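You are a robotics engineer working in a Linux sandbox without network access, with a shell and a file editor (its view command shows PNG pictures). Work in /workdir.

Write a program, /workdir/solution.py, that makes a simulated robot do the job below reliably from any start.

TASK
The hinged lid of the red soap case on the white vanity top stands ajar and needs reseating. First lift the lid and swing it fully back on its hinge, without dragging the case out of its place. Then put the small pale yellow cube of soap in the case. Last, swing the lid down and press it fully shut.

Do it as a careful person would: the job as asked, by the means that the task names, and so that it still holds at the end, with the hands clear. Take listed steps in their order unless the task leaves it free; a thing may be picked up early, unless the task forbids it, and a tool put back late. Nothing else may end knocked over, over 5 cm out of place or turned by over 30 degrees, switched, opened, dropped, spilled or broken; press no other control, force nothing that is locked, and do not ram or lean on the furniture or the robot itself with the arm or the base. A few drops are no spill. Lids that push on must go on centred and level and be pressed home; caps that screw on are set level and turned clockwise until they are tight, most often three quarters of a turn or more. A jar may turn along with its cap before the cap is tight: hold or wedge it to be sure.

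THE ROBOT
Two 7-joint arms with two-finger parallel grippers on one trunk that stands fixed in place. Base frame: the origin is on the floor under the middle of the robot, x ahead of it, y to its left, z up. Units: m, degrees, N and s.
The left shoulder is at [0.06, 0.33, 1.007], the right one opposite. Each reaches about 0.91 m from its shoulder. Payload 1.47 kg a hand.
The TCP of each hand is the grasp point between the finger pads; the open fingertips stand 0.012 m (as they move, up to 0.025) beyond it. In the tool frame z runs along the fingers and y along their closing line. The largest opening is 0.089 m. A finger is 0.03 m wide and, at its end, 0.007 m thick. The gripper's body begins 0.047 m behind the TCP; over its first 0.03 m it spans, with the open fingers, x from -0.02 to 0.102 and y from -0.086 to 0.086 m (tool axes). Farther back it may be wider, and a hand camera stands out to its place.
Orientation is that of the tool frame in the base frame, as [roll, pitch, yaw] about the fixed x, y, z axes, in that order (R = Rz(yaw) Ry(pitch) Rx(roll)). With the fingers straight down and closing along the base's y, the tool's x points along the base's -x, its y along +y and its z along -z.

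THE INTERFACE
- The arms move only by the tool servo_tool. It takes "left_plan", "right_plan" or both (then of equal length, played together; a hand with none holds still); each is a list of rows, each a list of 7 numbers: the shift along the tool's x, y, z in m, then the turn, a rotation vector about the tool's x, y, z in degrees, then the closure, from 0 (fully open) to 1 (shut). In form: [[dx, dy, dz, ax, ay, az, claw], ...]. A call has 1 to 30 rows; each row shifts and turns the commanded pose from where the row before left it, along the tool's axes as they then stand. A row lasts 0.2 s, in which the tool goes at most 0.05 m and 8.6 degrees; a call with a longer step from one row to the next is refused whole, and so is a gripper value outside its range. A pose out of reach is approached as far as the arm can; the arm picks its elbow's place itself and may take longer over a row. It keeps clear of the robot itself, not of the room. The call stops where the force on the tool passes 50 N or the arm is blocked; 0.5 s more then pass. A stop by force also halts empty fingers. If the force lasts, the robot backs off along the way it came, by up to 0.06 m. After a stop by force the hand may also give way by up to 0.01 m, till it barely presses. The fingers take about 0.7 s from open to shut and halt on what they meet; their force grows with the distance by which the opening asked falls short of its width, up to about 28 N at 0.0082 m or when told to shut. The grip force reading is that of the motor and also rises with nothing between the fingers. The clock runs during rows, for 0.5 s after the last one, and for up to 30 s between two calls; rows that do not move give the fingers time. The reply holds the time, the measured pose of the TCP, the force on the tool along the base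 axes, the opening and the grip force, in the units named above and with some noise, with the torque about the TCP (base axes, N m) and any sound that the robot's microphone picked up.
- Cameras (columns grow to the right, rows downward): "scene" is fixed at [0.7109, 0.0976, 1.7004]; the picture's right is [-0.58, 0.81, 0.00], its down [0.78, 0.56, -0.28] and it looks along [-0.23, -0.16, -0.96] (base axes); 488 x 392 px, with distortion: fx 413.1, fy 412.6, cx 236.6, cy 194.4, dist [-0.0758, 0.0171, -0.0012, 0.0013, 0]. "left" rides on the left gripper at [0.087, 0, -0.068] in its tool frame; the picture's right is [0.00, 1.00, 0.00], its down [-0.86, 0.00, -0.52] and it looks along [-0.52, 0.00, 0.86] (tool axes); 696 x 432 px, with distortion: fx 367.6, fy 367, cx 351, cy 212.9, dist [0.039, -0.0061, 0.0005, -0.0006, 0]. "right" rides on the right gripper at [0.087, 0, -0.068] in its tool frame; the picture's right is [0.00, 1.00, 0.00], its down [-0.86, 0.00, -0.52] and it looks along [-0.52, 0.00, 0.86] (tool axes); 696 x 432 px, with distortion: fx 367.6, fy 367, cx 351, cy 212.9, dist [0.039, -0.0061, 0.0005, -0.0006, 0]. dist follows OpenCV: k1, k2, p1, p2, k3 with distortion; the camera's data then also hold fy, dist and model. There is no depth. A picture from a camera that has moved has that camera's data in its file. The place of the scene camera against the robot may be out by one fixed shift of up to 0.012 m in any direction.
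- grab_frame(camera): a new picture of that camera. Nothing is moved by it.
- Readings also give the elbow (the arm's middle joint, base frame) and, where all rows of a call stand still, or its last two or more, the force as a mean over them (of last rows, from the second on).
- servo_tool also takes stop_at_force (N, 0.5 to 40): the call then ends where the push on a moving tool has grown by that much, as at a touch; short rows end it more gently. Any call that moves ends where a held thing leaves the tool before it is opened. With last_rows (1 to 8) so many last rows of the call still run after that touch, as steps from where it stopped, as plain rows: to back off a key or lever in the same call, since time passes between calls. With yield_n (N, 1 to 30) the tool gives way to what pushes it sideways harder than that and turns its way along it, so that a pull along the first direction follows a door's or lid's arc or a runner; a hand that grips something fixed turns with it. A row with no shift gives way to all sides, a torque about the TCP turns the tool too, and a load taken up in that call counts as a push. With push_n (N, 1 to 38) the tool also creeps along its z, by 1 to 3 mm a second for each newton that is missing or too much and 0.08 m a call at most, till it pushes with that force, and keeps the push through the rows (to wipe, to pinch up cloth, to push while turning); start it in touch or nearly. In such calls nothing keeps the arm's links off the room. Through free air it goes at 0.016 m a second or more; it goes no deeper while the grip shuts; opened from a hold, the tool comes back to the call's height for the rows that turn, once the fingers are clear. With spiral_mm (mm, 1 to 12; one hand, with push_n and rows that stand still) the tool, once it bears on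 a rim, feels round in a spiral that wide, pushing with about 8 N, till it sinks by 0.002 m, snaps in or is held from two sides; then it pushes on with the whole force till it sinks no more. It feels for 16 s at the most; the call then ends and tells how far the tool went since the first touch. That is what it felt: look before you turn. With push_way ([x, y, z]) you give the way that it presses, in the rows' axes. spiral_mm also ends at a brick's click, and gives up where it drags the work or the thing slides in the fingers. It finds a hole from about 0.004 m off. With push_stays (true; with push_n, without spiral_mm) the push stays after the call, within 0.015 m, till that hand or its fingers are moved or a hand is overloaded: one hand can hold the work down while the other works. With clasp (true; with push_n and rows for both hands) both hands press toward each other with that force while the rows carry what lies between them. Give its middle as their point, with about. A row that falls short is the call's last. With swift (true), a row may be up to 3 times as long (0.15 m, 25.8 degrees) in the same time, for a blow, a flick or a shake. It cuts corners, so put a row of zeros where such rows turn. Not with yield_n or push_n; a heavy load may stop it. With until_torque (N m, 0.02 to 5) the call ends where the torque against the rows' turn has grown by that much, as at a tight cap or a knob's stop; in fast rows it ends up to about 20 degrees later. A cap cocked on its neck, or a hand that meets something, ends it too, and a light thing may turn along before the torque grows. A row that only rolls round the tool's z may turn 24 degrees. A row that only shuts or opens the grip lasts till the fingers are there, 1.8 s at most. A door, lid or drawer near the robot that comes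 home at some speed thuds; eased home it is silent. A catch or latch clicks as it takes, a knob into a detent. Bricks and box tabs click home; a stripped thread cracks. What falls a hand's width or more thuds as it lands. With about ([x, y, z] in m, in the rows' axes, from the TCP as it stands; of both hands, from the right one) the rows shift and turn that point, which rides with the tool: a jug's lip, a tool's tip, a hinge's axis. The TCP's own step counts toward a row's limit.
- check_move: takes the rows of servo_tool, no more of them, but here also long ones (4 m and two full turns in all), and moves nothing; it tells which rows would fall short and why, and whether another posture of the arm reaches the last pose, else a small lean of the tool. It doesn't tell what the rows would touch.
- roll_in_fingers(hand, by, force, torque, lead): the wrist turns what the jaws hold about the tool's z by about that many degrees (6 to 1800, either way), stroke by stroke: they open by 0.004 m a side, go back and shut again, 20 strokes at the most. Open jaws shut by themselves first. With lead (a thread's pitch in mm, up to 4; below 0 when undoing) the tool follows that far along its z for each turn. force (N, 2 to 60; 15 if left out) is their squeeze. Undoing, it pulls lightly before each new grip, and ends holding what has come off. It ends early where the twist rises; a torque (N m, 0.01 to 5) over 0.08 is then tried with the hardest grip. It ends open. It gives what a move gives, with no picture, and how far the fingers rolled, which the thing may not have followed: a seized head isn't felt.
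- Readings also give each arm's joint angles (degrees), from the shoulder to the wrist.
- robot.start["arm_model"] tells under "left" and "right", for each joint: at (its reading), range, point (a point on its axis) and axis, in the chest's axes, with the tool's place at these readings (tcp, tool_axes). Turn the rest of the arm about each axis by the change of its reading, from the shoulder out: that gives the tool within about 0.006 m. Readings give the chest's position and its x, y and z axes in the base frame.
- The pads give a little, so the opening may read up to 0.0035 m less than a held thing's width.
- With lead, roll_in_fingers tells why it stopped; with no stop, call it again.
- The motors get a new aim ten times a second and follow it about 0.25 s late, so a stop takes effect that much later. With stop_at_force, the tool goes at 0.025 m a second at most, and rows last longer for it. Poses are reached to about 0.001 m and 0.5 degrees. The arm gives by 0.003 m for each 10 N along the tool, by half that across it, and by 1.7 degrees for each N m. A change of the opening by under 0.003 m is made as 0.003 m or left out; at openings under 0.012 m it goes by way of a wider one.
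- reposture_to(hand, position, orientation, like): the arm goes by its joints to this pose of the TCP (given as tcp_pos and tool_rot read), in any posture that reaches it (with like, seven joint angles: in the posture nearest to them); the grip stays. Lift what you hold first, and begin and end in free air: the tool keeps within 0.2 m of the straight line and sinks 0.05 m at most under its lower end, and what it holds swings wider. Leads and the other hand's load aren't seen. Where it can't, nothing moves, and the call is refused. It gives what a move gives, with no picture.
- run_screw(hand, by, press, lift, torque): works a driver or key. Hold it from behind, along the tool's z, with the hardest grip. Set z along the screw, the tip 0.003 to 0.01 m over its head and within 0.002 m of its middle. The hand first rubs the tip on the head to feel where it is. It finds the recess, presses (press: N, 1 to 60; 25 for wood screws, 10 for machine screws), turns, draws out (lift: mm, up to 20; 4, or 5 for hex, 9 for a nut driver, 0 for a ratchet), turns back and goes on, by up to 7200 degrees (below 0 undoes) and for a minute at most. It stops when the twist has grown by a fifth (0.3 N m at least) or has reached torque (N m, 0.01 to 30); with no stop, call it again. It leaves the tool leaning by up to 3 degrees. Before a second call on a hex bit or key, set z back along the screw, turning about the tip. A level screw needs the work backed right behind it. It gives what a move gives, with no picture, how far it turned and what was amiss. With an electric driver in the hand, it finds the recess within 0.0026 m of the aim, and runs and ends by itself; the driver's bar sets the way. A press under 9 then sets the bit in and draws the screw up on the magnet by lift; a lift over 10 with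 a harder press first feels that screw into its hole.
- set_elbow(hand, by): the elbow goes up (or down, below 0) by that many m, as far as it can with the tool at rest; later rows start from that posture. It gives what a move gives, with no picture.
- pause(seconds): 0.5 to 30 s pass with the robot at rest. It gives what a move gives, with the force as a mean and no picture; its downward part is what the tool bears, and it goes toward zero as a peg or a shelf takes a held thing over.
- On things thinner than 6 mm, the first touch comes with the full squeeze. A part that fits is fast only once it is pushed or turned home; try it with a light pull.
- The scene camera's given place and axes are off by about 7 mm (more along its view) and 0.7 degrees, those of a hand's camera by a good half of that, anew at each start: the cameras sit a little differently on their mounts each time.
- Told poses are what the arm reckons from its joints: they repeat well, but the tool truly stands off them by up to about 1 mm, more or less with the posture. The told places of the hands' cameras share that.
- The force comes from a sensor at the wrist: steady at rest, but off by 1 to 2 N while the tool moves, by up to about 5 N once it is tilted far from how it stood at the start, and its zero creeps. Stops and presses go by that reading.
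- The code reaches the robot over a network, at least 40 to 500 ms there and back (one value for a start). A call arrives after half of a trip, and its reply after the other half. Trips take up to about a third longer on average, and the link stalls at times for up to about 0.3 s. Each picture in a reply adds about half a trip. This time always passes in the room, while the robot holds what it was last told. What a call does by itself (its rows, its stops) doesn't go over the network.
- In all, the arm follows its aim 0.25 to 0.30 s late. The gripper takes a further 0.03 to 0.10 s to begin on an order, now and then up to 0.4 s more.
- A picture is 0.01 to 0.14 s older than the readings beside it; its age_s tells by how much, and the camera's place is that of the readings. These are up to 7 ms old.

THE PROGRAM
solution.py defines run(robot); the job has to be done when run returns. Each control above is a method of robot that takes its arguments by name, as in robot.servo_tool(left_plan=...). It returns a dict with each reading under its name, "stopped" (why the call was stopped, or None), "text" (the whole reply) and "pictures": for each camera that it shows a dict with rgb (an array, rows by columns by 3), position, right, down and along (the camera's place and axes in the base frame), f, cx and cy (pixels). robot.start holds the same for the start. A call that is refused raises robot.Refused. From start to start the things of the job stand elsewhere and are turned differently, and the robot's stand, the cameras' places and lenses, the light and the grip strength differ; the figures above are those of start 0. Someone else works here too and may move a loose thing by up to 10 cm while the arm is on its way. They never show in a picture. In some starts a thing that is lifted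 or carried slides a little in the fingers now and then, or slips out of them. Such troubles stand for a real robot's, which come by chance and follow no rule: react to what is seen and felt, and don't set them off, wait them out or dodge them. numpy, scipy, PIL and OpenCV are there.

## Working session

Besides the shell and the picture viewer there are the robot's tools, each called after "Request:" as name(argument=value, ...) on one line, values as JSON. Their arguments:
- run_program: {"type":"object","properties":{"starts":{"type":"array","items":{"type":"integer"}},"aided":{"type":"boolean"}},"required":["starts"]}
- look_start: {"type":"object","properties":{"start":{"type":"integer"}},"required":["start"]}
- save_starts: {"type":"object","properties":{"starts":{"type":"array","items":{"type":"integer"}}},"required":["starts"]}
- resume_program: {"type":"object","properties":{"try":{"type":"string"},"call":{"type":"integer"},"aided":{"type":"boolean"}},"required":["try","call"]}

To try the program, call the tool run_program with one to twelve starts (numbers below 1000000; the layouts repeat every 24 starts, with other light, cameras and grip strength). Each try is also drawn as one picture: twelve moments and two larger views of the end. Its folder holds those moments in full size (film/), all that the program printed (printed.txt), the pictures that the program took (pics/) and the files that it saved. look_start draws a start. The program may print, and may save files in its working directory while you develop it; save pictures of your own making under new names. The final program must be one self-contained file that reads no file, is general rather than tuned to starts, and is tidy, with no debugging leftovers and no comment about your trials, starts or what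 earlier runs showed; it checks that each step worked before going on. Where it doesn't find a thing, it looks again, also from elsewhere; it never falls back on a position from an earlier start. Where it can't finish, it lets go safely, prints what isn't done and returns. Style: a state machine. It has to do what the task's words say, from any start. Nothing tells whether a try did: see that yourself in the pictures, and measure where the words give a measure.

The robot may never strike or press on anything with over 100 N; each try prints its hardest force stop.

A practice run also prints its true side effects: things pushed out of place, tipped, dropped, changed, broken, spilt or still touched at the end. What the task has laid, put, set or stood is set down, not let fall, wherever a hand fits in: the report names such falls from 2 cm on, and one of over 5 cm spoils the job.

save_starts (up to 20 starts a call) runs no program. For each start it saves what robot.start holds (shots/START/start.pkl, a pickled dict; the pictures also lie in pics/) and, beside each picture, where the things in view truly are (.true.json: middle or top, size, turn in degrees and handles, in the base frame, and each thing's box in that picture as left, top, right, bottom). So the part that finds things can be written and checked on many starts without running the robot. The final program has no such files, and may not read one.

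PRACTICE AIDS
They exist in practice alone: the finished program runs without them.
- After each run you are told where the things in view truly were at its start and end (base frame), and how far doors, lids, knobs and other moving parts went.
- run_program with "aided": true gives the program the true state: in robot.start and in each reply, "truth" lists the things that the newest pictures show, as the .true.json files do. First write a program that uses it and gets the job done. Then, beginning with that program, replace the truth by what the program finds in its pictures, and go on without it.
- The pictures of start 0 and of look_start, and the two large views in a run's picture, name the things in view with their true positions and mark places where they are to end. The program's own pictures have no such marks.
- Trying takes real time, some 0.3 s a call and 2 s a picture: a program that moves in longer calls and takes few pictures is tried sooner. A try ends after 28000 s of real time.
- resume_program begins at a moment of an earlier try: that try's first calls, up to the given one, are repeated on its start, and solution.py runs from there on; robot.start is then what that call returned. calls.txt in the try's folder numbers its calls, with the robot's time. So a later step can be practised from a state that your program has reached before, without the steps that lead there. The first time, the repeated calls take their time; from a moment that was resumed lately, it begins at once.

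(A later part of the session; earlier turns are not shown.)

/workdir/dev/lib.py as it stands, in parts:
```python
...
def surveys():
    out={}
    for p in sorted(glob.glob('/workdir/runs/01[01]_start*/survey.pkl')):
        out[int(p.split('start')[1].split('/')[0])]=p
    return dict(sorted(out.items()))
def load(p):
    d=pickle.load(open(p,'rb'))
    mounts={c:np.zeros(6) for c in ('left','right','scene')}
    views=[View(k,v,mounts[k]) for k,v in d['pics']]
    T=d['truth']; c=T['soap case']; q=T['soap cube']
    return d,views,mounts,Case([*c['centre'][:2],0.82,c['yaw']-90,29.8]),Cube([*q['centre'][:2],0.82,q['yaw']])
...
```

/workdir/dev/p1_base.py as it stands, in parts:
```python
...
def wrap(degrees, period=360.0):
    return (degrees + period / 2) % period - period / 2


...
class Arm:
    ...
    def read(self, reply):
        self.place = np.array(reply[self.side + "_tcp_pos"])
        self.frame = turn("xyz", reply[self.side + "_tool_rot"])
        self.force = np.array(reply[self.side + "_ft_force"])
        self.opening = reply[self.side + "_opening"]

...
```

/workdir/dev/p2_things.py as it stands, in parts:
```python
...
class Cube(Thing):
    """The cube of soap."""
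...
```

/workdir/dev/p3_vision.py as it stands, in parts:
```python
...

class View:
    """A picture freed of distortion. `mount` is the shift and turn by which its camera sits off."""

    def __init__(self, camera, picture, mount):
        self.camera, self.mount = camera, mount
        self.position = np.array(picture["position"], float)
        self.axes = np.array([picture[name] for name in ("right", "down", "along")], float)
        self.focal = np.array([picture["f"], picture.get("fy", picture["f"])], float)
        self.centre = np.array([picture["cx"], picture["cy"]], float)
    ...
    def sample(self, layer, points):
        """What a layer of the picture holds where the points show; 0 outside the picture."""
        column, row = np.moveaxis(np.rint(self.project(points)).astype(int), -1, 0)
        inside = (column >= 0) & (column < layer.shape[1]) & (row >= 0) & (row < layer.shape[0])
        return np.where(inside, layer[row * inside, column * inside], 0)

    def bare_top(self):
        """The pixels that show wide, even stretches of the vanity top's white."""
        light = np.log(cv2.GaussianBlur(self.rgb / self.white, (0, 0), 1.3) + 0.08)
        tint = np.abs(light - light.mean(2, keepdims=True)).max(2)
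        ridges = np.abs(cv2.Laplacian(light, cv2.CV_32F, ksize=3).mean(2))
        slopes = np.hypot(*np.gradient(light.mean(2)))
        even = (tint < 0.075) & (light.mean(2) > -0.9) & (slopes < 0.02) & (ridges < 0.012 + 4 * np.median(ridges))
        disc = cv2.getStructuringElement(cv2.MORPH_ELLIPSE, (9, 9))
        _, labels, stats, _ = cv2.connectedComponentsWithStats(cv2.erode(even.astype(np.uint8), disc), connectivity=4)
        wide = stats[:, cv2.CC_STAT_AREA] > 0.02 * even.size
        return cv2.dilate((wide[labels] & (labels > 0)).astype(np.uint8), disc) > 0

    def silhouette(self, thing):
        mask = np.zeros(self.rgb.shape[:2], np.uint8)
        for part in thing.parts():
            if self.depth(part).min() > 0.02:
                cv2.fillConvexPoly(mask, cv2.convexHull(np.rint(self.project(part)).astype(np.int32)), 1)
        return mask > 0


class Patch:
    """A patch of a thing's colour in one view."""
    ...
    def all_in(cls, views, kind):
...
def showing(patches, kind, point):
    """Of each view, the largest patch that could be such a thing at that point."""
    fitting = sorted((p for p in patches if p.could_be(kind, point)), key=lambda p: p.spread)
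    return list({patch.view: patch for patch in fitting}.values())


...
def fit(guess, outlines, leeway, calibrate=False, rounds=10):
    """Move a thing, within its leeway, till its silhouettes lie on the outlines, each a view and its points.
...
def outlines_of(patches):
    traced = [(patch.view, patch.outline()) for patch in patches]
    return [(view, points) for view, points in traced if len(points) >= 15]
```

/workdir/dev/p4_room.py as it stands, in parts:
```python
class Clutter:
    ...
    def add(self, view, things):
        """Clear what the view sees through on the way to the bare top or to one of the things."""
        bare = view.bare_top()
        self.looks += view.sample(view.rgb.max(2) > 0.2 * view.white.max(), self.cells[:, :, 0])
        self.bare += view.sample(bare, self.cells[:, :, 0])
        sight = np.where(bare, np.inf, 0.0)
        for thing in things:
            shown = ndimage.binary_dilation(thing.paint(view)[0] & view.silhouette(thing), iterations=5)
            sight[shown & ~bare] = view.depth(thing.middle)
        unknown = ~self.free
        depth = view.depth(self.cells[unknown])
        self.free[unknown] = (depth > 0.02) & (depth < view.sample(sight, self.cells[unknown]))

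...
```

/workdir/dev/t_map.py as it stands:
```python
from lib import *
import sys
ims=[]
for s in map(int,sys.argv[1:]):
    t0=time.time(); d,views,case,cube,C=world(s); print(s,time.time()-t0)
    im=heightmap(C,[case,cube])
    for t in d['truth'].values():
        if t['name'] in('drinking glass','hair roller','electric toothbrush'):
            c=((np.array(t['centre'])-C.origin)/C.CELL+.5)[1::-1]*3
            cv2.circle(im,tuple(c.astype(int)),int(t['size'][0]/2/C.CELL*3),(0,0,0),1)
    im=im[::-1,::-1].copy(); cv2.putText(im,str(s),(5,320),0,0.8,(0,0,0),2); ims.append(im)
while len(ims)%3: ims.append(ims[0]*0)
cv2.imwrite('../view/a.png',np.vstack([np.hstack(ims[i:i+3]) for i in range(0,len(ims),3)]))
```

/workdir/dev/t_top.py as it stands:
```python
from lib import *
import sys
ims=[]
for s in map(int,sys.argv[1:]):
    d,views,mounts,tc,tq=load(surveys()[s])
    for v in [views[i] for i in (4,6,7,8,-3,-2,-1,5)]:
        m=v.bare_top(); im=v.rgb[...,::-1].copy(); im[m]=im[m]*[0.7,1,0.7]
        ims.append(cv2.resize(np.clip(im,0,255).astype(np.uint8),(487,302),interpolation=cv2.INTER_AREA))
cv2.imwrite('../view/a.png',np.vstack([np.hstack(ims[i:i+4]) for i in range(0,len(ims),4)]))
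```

View /workdir/view/a.png

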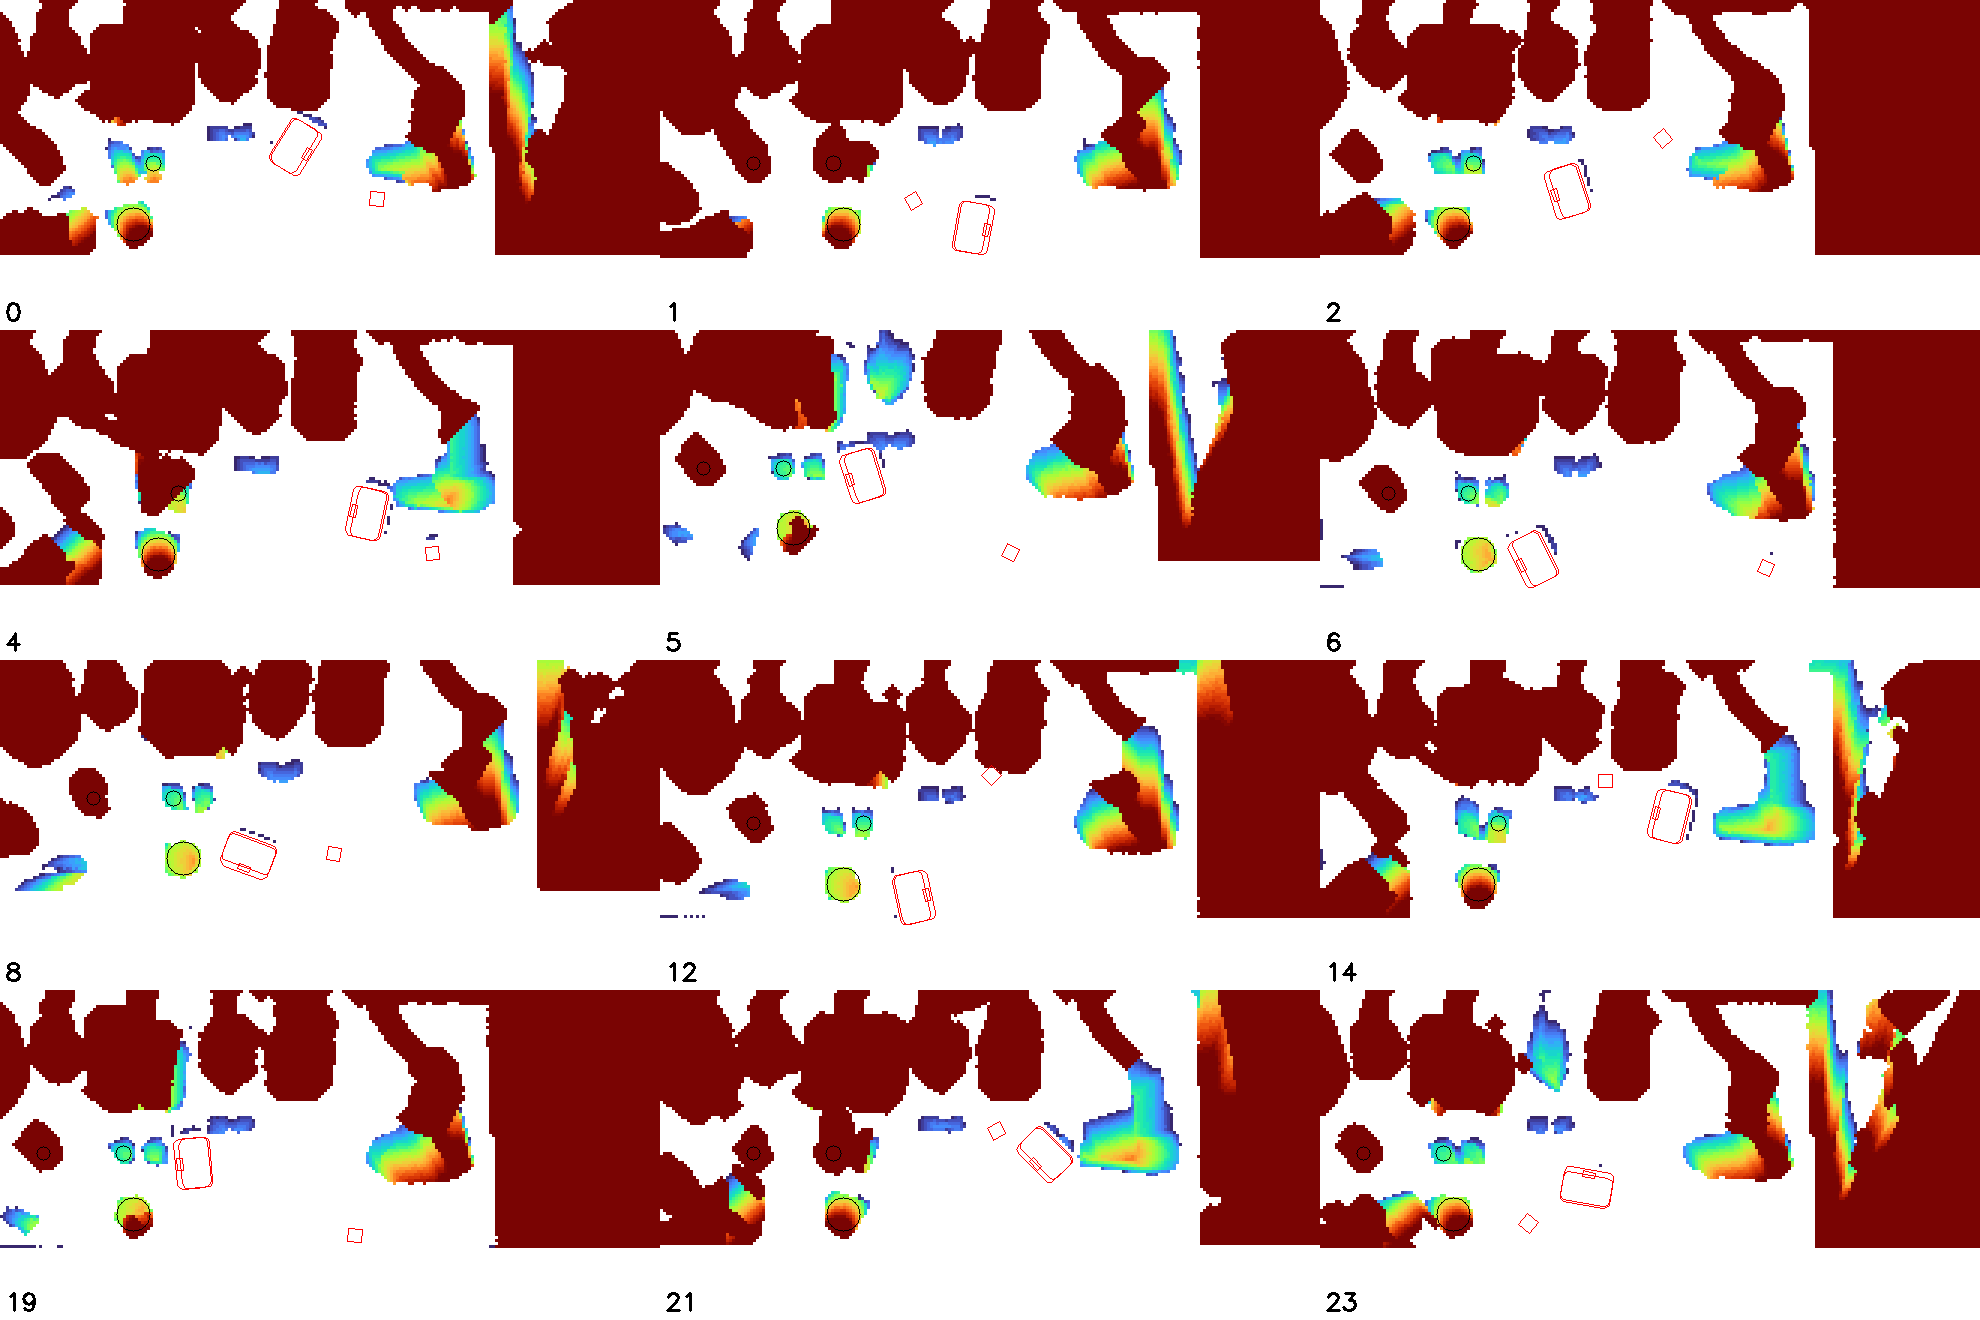

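```bash
cd /workdir/dev && python - <<'E'
s=open('p3_vision.py').read()
old=s[s.index("    def bare_top(self):"):s.index("    def silhouette(self")]
new='''    def bare_top(self, top):
        """The pixels that show wide, even stretches of white, such as the vanity top at its height."""
        light = np.log(cv2.GaussianBlur(self.rgb / self.white, (0, 0), 1.3) + 0.08)
        tint = np.abs(light - light.mean(2, keepdims=True)).max(2)
        ridges = np.abs(cv2.Laplacian(light, cv2.CV_32F, ksize=3).mean(2))
        slopes = np.hypot(*np.gradient(light.mean(2)))
        even = (tint < 0.075) & (light.mean(2) > -0.9) & (slopes < 0.02) & (ridges < 0.012 + 4 * np.median(ridges))
        disc = cv2.getStructuringElement(cv2.MORPH_ELLIPSE, (9, 9))
        labels = cv2.connectedComponents(cv2.erode(even.astype(np.uint8), disc), connectivity=4)[1]
        rows, columns = np.indices(even.shape)
        fall = -(np.dstack([columns, rows]) - self.centre) / self.focal @ self.axes[:2, 2] - self.axes[2, 2]
        ground = ((self.position[2] - top) / self.focal[0]) ** 2 / np.maximum(fall, 0.3) ** 3
        wide = np.bincount(labels.ravel(), ground.ravel()) > AREA
        return cv2.dilate((wide[labels] & (labels > 0)).astype(np.uint8), disc) > 0

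'''
s=s.replace(old,new).replace("class View:","AREA=0.004\nclass View:")
open('p3_vision.py','w').write(s)
s=open('p4_room.py').read()
s=s.replace("view.bare_top()","view.bare_top(self.top)")
open('p4_room.py','w').write(s)
E
sed -i 's/v.bare_top()/v.bare_top(0.82)/' t_top.py; python t_map.py 0 1 2 4 5 6 8 12 14 19 21 23 >/dev/null; cp ../view/a.png ../view/b.png; python t_top.py 12 5
```

```text
(no output)
```

View /workdir/view/b.png

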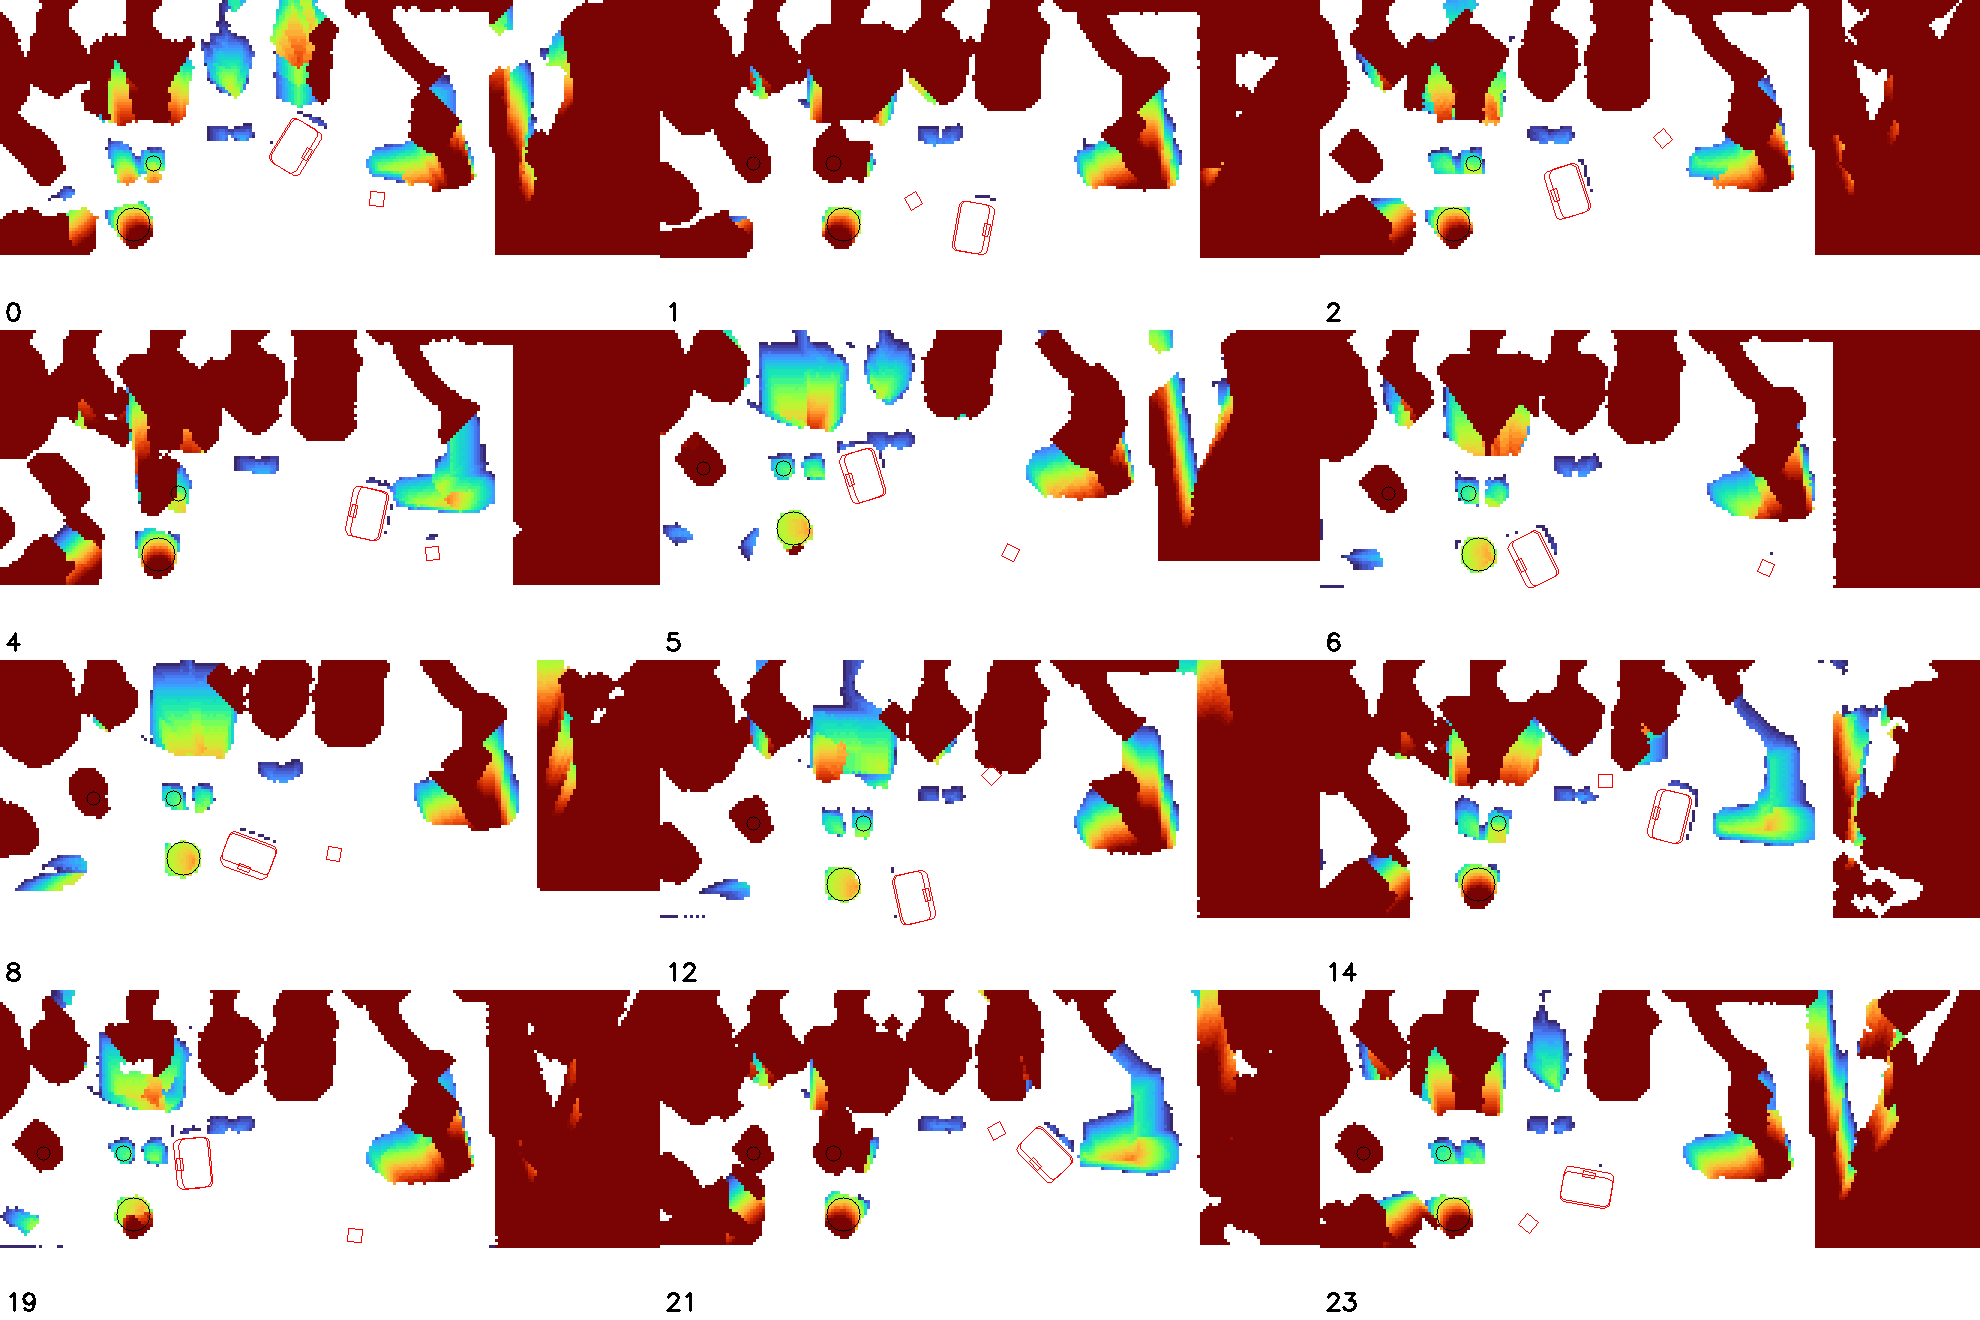

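View /workdir/view/a.png

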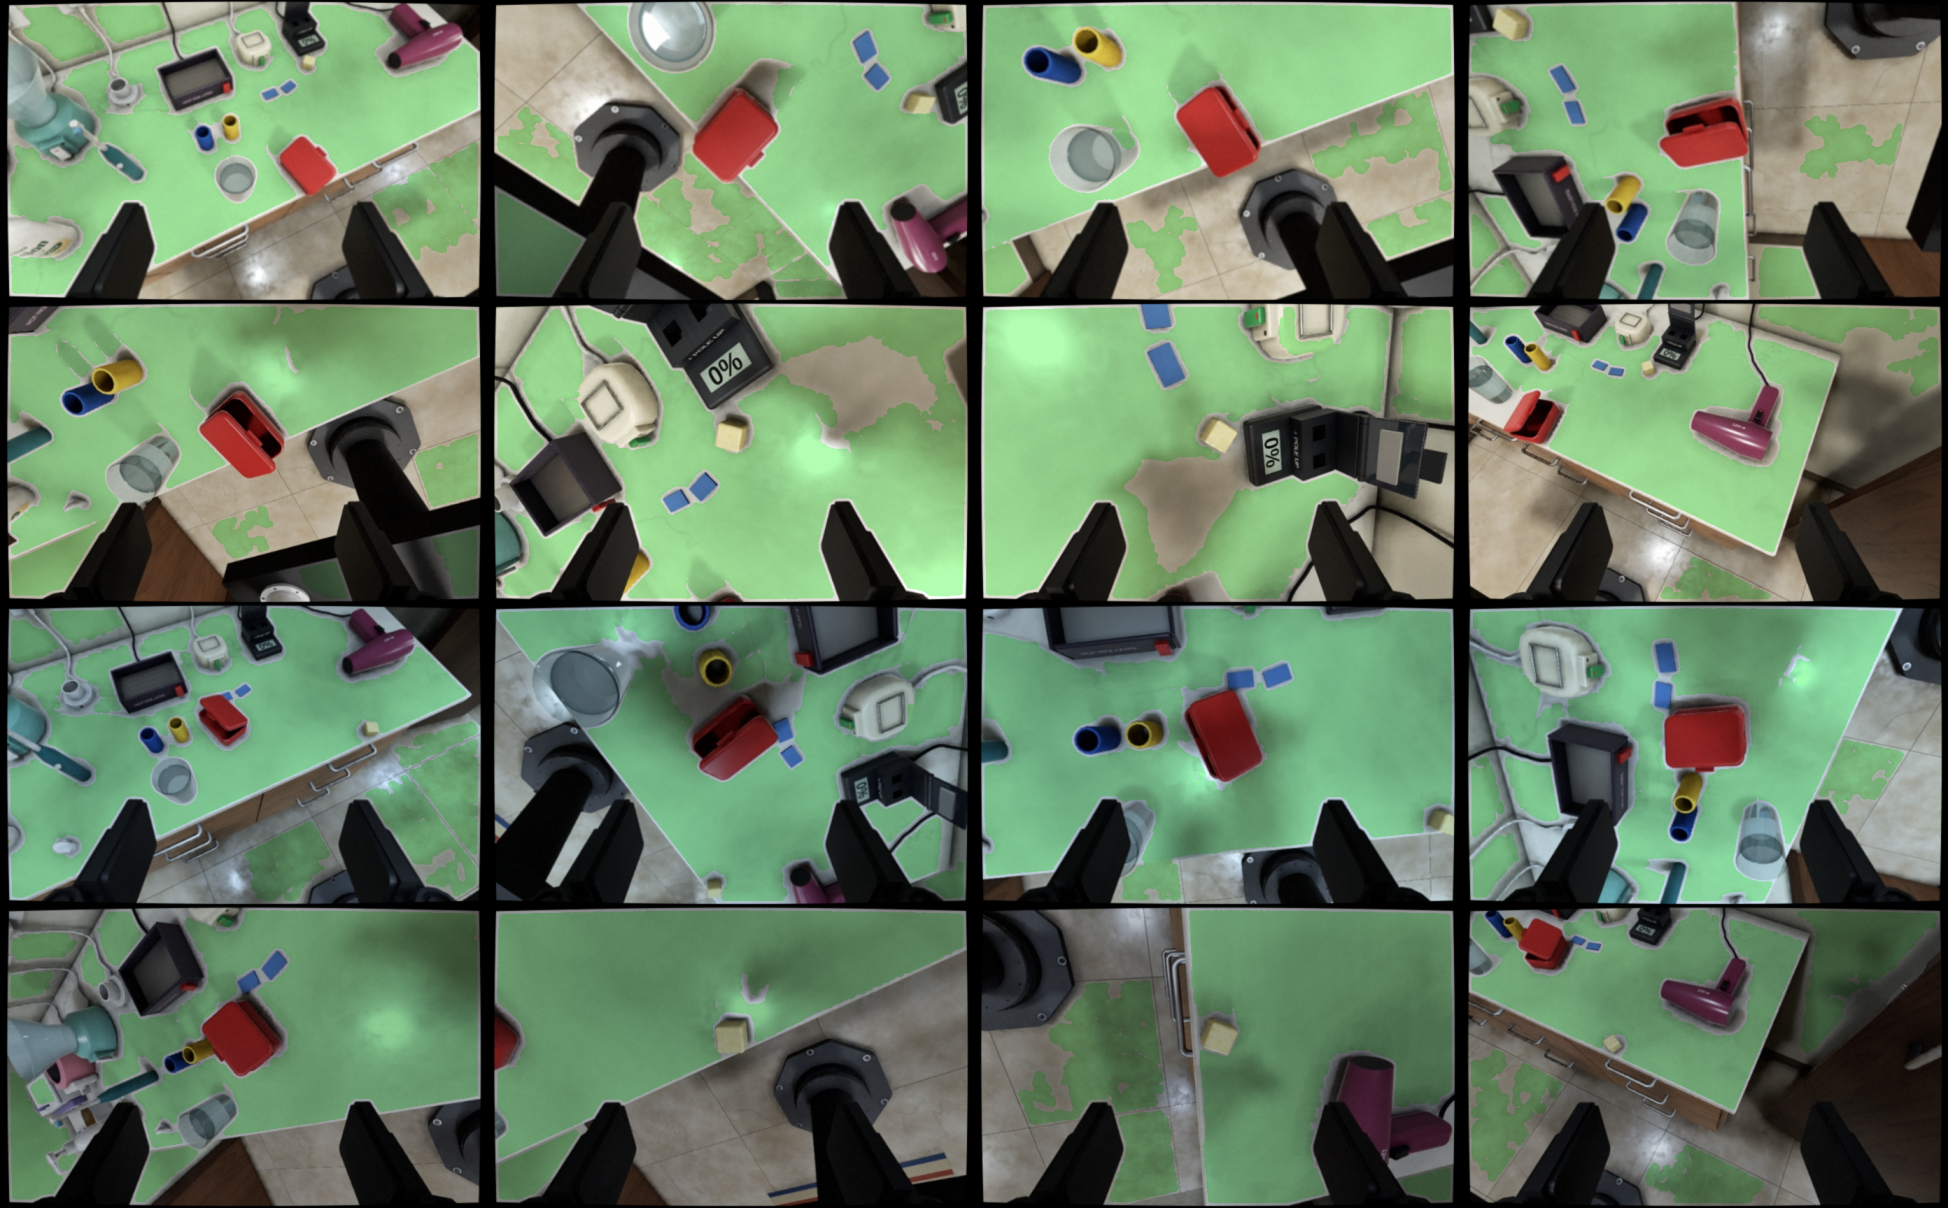

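```bash
cd /workdir/dev && sed -i 's/^AREA=0.004$//; s/> AREA/> 0.004/' p3_vision.py && cat > t_cube.py <<'E'
from lib import *
import sys
ims=[]
for s,p in surveys().items():
    d,views,mounts,tc,tq=load(p)
    O=outlines_of(showing(Patch.all_in(views[3:],Case),Case,tc.middle))
    r=fit(tc,O,[.05,.05,.05,60,40],True,12)
    for c,ch in r.mount_changes.items(): mounts[c]+=ch
    top=r.thing.foot[2]
    P=Patch.all_in(views[3:],Cube)
    cands=[]
    for a in P:
        if a.sight[2]>-0.2: continue
        pt=a.origin+a.sight*(top+0.012-a.origin[2])/a.sight[2]
        S=showing(P,Cube,pt)
        if len(S)>=2 and not any(np.linalg.norm(pt-c[1])<0.02 for c in cands): cands.append((S,pt))
    out=[]
    for S,pt in cands:
        O=outlines_of(S)
        if not O: continue
        f=max((fit(Cube([*pt[:2],top,h]),O,[.02,.02,.001,45],rounds=8) for h in (0,30,60)),key=lambda f:f.explained)
        out.append((len(O),round(float(f.explained),2),np.round((f.thing.foot-tq.foot)*1000,1).tolist(),round(float(wrap(f.thing.heading-tq.heading,90)),1)))
    vis=sum(v.sample(v.rgb.min(2)>50,tq.middle) for v in views[3:])
    print(s,len(P),vis,sorted(out,reverse=True)[:4])
E
python t_cube.py
```

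```text
0 162 10 [(8, 0.8, [0.6, 0.1, 0.1], 0.2), (4, 0.2, [256.0, 269.1, 1.1], 4.3), (2, 0.67, [323.6, 122.3, 1.4], -17.4), (2, 0.51, [-131.6, -43.4, 1.3], 11.0)]
1 129 11 [(11, 0.8, [0.4, 1.3, 0.4], 0.7), (3, 0.38, [250.6, -29.1, 0.6], 29.0), (3, 0.29, [258.7, -75.3, 0.7], -38.9), (3, 0.29, [254.8, -74.5, 0.7], -38.1)]
2 166 9 [(8, 0.72, [0.5, -0.5, 2.4], -2.1), (3, 0.25, [133.4, 202.3, 2.7], 41.3), (3, 0.25, [125.8, 203.5, 2.7], 40.8), (2, 0.38, [-256.1, -110.3, 2.4], -39.4)]
3 156 11 [(8, 0.85, [0.2, -0.9, -1.9], 0.7), (4, 0.2, [263.5, 95.2, -1.4], -1.2), (3, 0.89, [0.1, 0.3, -1.3], 0.1), (2, 0.41, [-116.5, -151.3, -1.7], 10.2)]
4 145 11 [(11, 0.73, [0.8, 0.5, 2.8], 1.2), (3, 0.22, [298.7, 328.5, 3.7], -6.9), (2, 0.67, [83.0, -200.1, 2.6], -4.4), (2, 0.61, [368.4, 190.1, 3.8], -7.5)]
5 172 7 [(6, 0.71, [-1.7, 1.1, 2.6], 1.3), (4, 0.29, [341.0, 270.4, 2.8], 31.4), (3, 0.3, [341.9, 219.4, 2.6], -42.1), (2, 0.21, [-27.6, 201.9, 2.5], -5.3)]
6 139 6 [(6, 0.81, [-0.5, -0.7, 1.1], 1.0), (5, 0.27, [325.1, 411.2, 1.3], 25.7), (3, 0.25, [323.5, 362.3, 1.2], 35.2), (2, 0.39, [315.0, 364.6, 1.6], 1.3)]
7 188 11 [(9, 0.85, [-0.3, -0.8, 0.4], 0.1), (3, 0.26, [278.6, -21.4, 0.5], -26.6), (3, 0.26, [273.8, -20.8, 0.7], -26.1), (2, 0.66, [-198.3, -65.3, 0.8], -23.7)]
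8 144 10 [(8, 0.85, [0.1, -0.8, -0.3], -1.6), (4, 0.31, [287.4, 136.6, -0.4], 18.6), (3, 0.38, [285.7, 86.8, -0.4], -10.5), (3, 0.36, [284.6, 87.0, -0.4], -11.0)]
9 178 7 [(7, 0.65, [-0.9, 0.5, 0.7], -2.7), (6, 0.22, [301.3, 339.8, 0.5], -22.7), (3, 0.26, [293.8, 338.3, 0.5], 38.7), (2, 0.82, [-2.1, 2.5, 1.3], 1.3)]
10 153 6 [(6, 0.77, [0.1, -0.3, 1.5], 1.8), (3, 0.25, [296.5, 361.8, 1.4], -22.4), (3, 0.24, [306.8, 358.7, 1.4], -24.6), (2, 0.58, [337.5, -166.0, 3.2], -5.4)]
11 164 11 [(7, 0.8, [1.6, 0.9, -1.0], -0.7), (5, 0.23, [244.9, 107.9, -1.3], 1.8), (5, 0.22, [252.5, 106.3, -1.6], 0.2), (2, 0.4, [242.1, 160.6, -1.5], 11.5)]
12 138 9 [(9, 0.76, [-0.9, 0.3, 0.1], -1.0), (3, 0.34, [80.9, 132.6, 0.1], -33.5), (3, 0.21, [84.0, 80.1, 0.4], -16.0), (2, 0.23, [69.0, 81.1, 0.6], 38.7)]
13 145 11 [(8, 0.72, [0.7, -1.3, 1.4], 1.2), (4, 0.16, [79.4, 66.2, 0.7], 5.0), (3, 0.1, [108.1, 45.3, 1.2], -30.7), (2, 0.34, [88.2, 106.8, 1.4], 10.4)]
14 128 11 [(9, 0.89, [-1.1, -0.1, 1.9], 0.1), (6, 0.19, [93.0, 35.9, 2.4], 5.7), (4, 0.25, [88.8, 35.7, 2.6], 2.6), (2, 0.3, [-287.6, -154.3, 2.1], 4.0)]
19 176 6 [(6, 0.75, [-0.4, -1.1, 0.6], 0.2), (4, 0.28, [339.6, 280.8, 0.3], 3.4), (3, 0.28, [346.8, 281.5, 0.2], 0.9), (3, 0.23, [522.5, 12.1, 0.2], 40.0)]
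20 161 11 [(10, 0.78, [-0.9, 1.1, 2.9], 0.4), (3, 0.28, [333.6, -47.9, 3.0], 26.0), (3, 0.21, [-50.3, -320.9, 2.8], -37.0), (2, 0.38, [-50.7, -335.0, 3.0], -44.6)]
21 158 11 [(9, 0.86, [0.1, -1.1, -0.6], 0.0), (5, 0.14, [145.2, 82.6, -0.0], 19.6), (3, 0.28, [128.7, 91.3, -0.2], -33.9), (2, 0.41, [205.9, -51.3, -0.0], -22.9)]
22 145 9 [(7, 0.81, [1.3, -1.5, 0.4], 2.2), (5, 0.24, [209.9, -80.1, 0.2], 18.1), (4, 0.26, [205.4, -79.6, 0.5], 18.2), (3, 0.22, [200.2, -29.7, 0.4], 35.9)]
23 191 11 [(11, 0.79, [0.2, 0.9, -1.1], 0.7), (4, 0.26, [315.5, -65.2, -1.8], 34.0), (3, 0.32, [306.3, -64.4, -1.9], 37.3), (2, 0.55, [-63.3, -27.5, -1.4], 36.1)]
```

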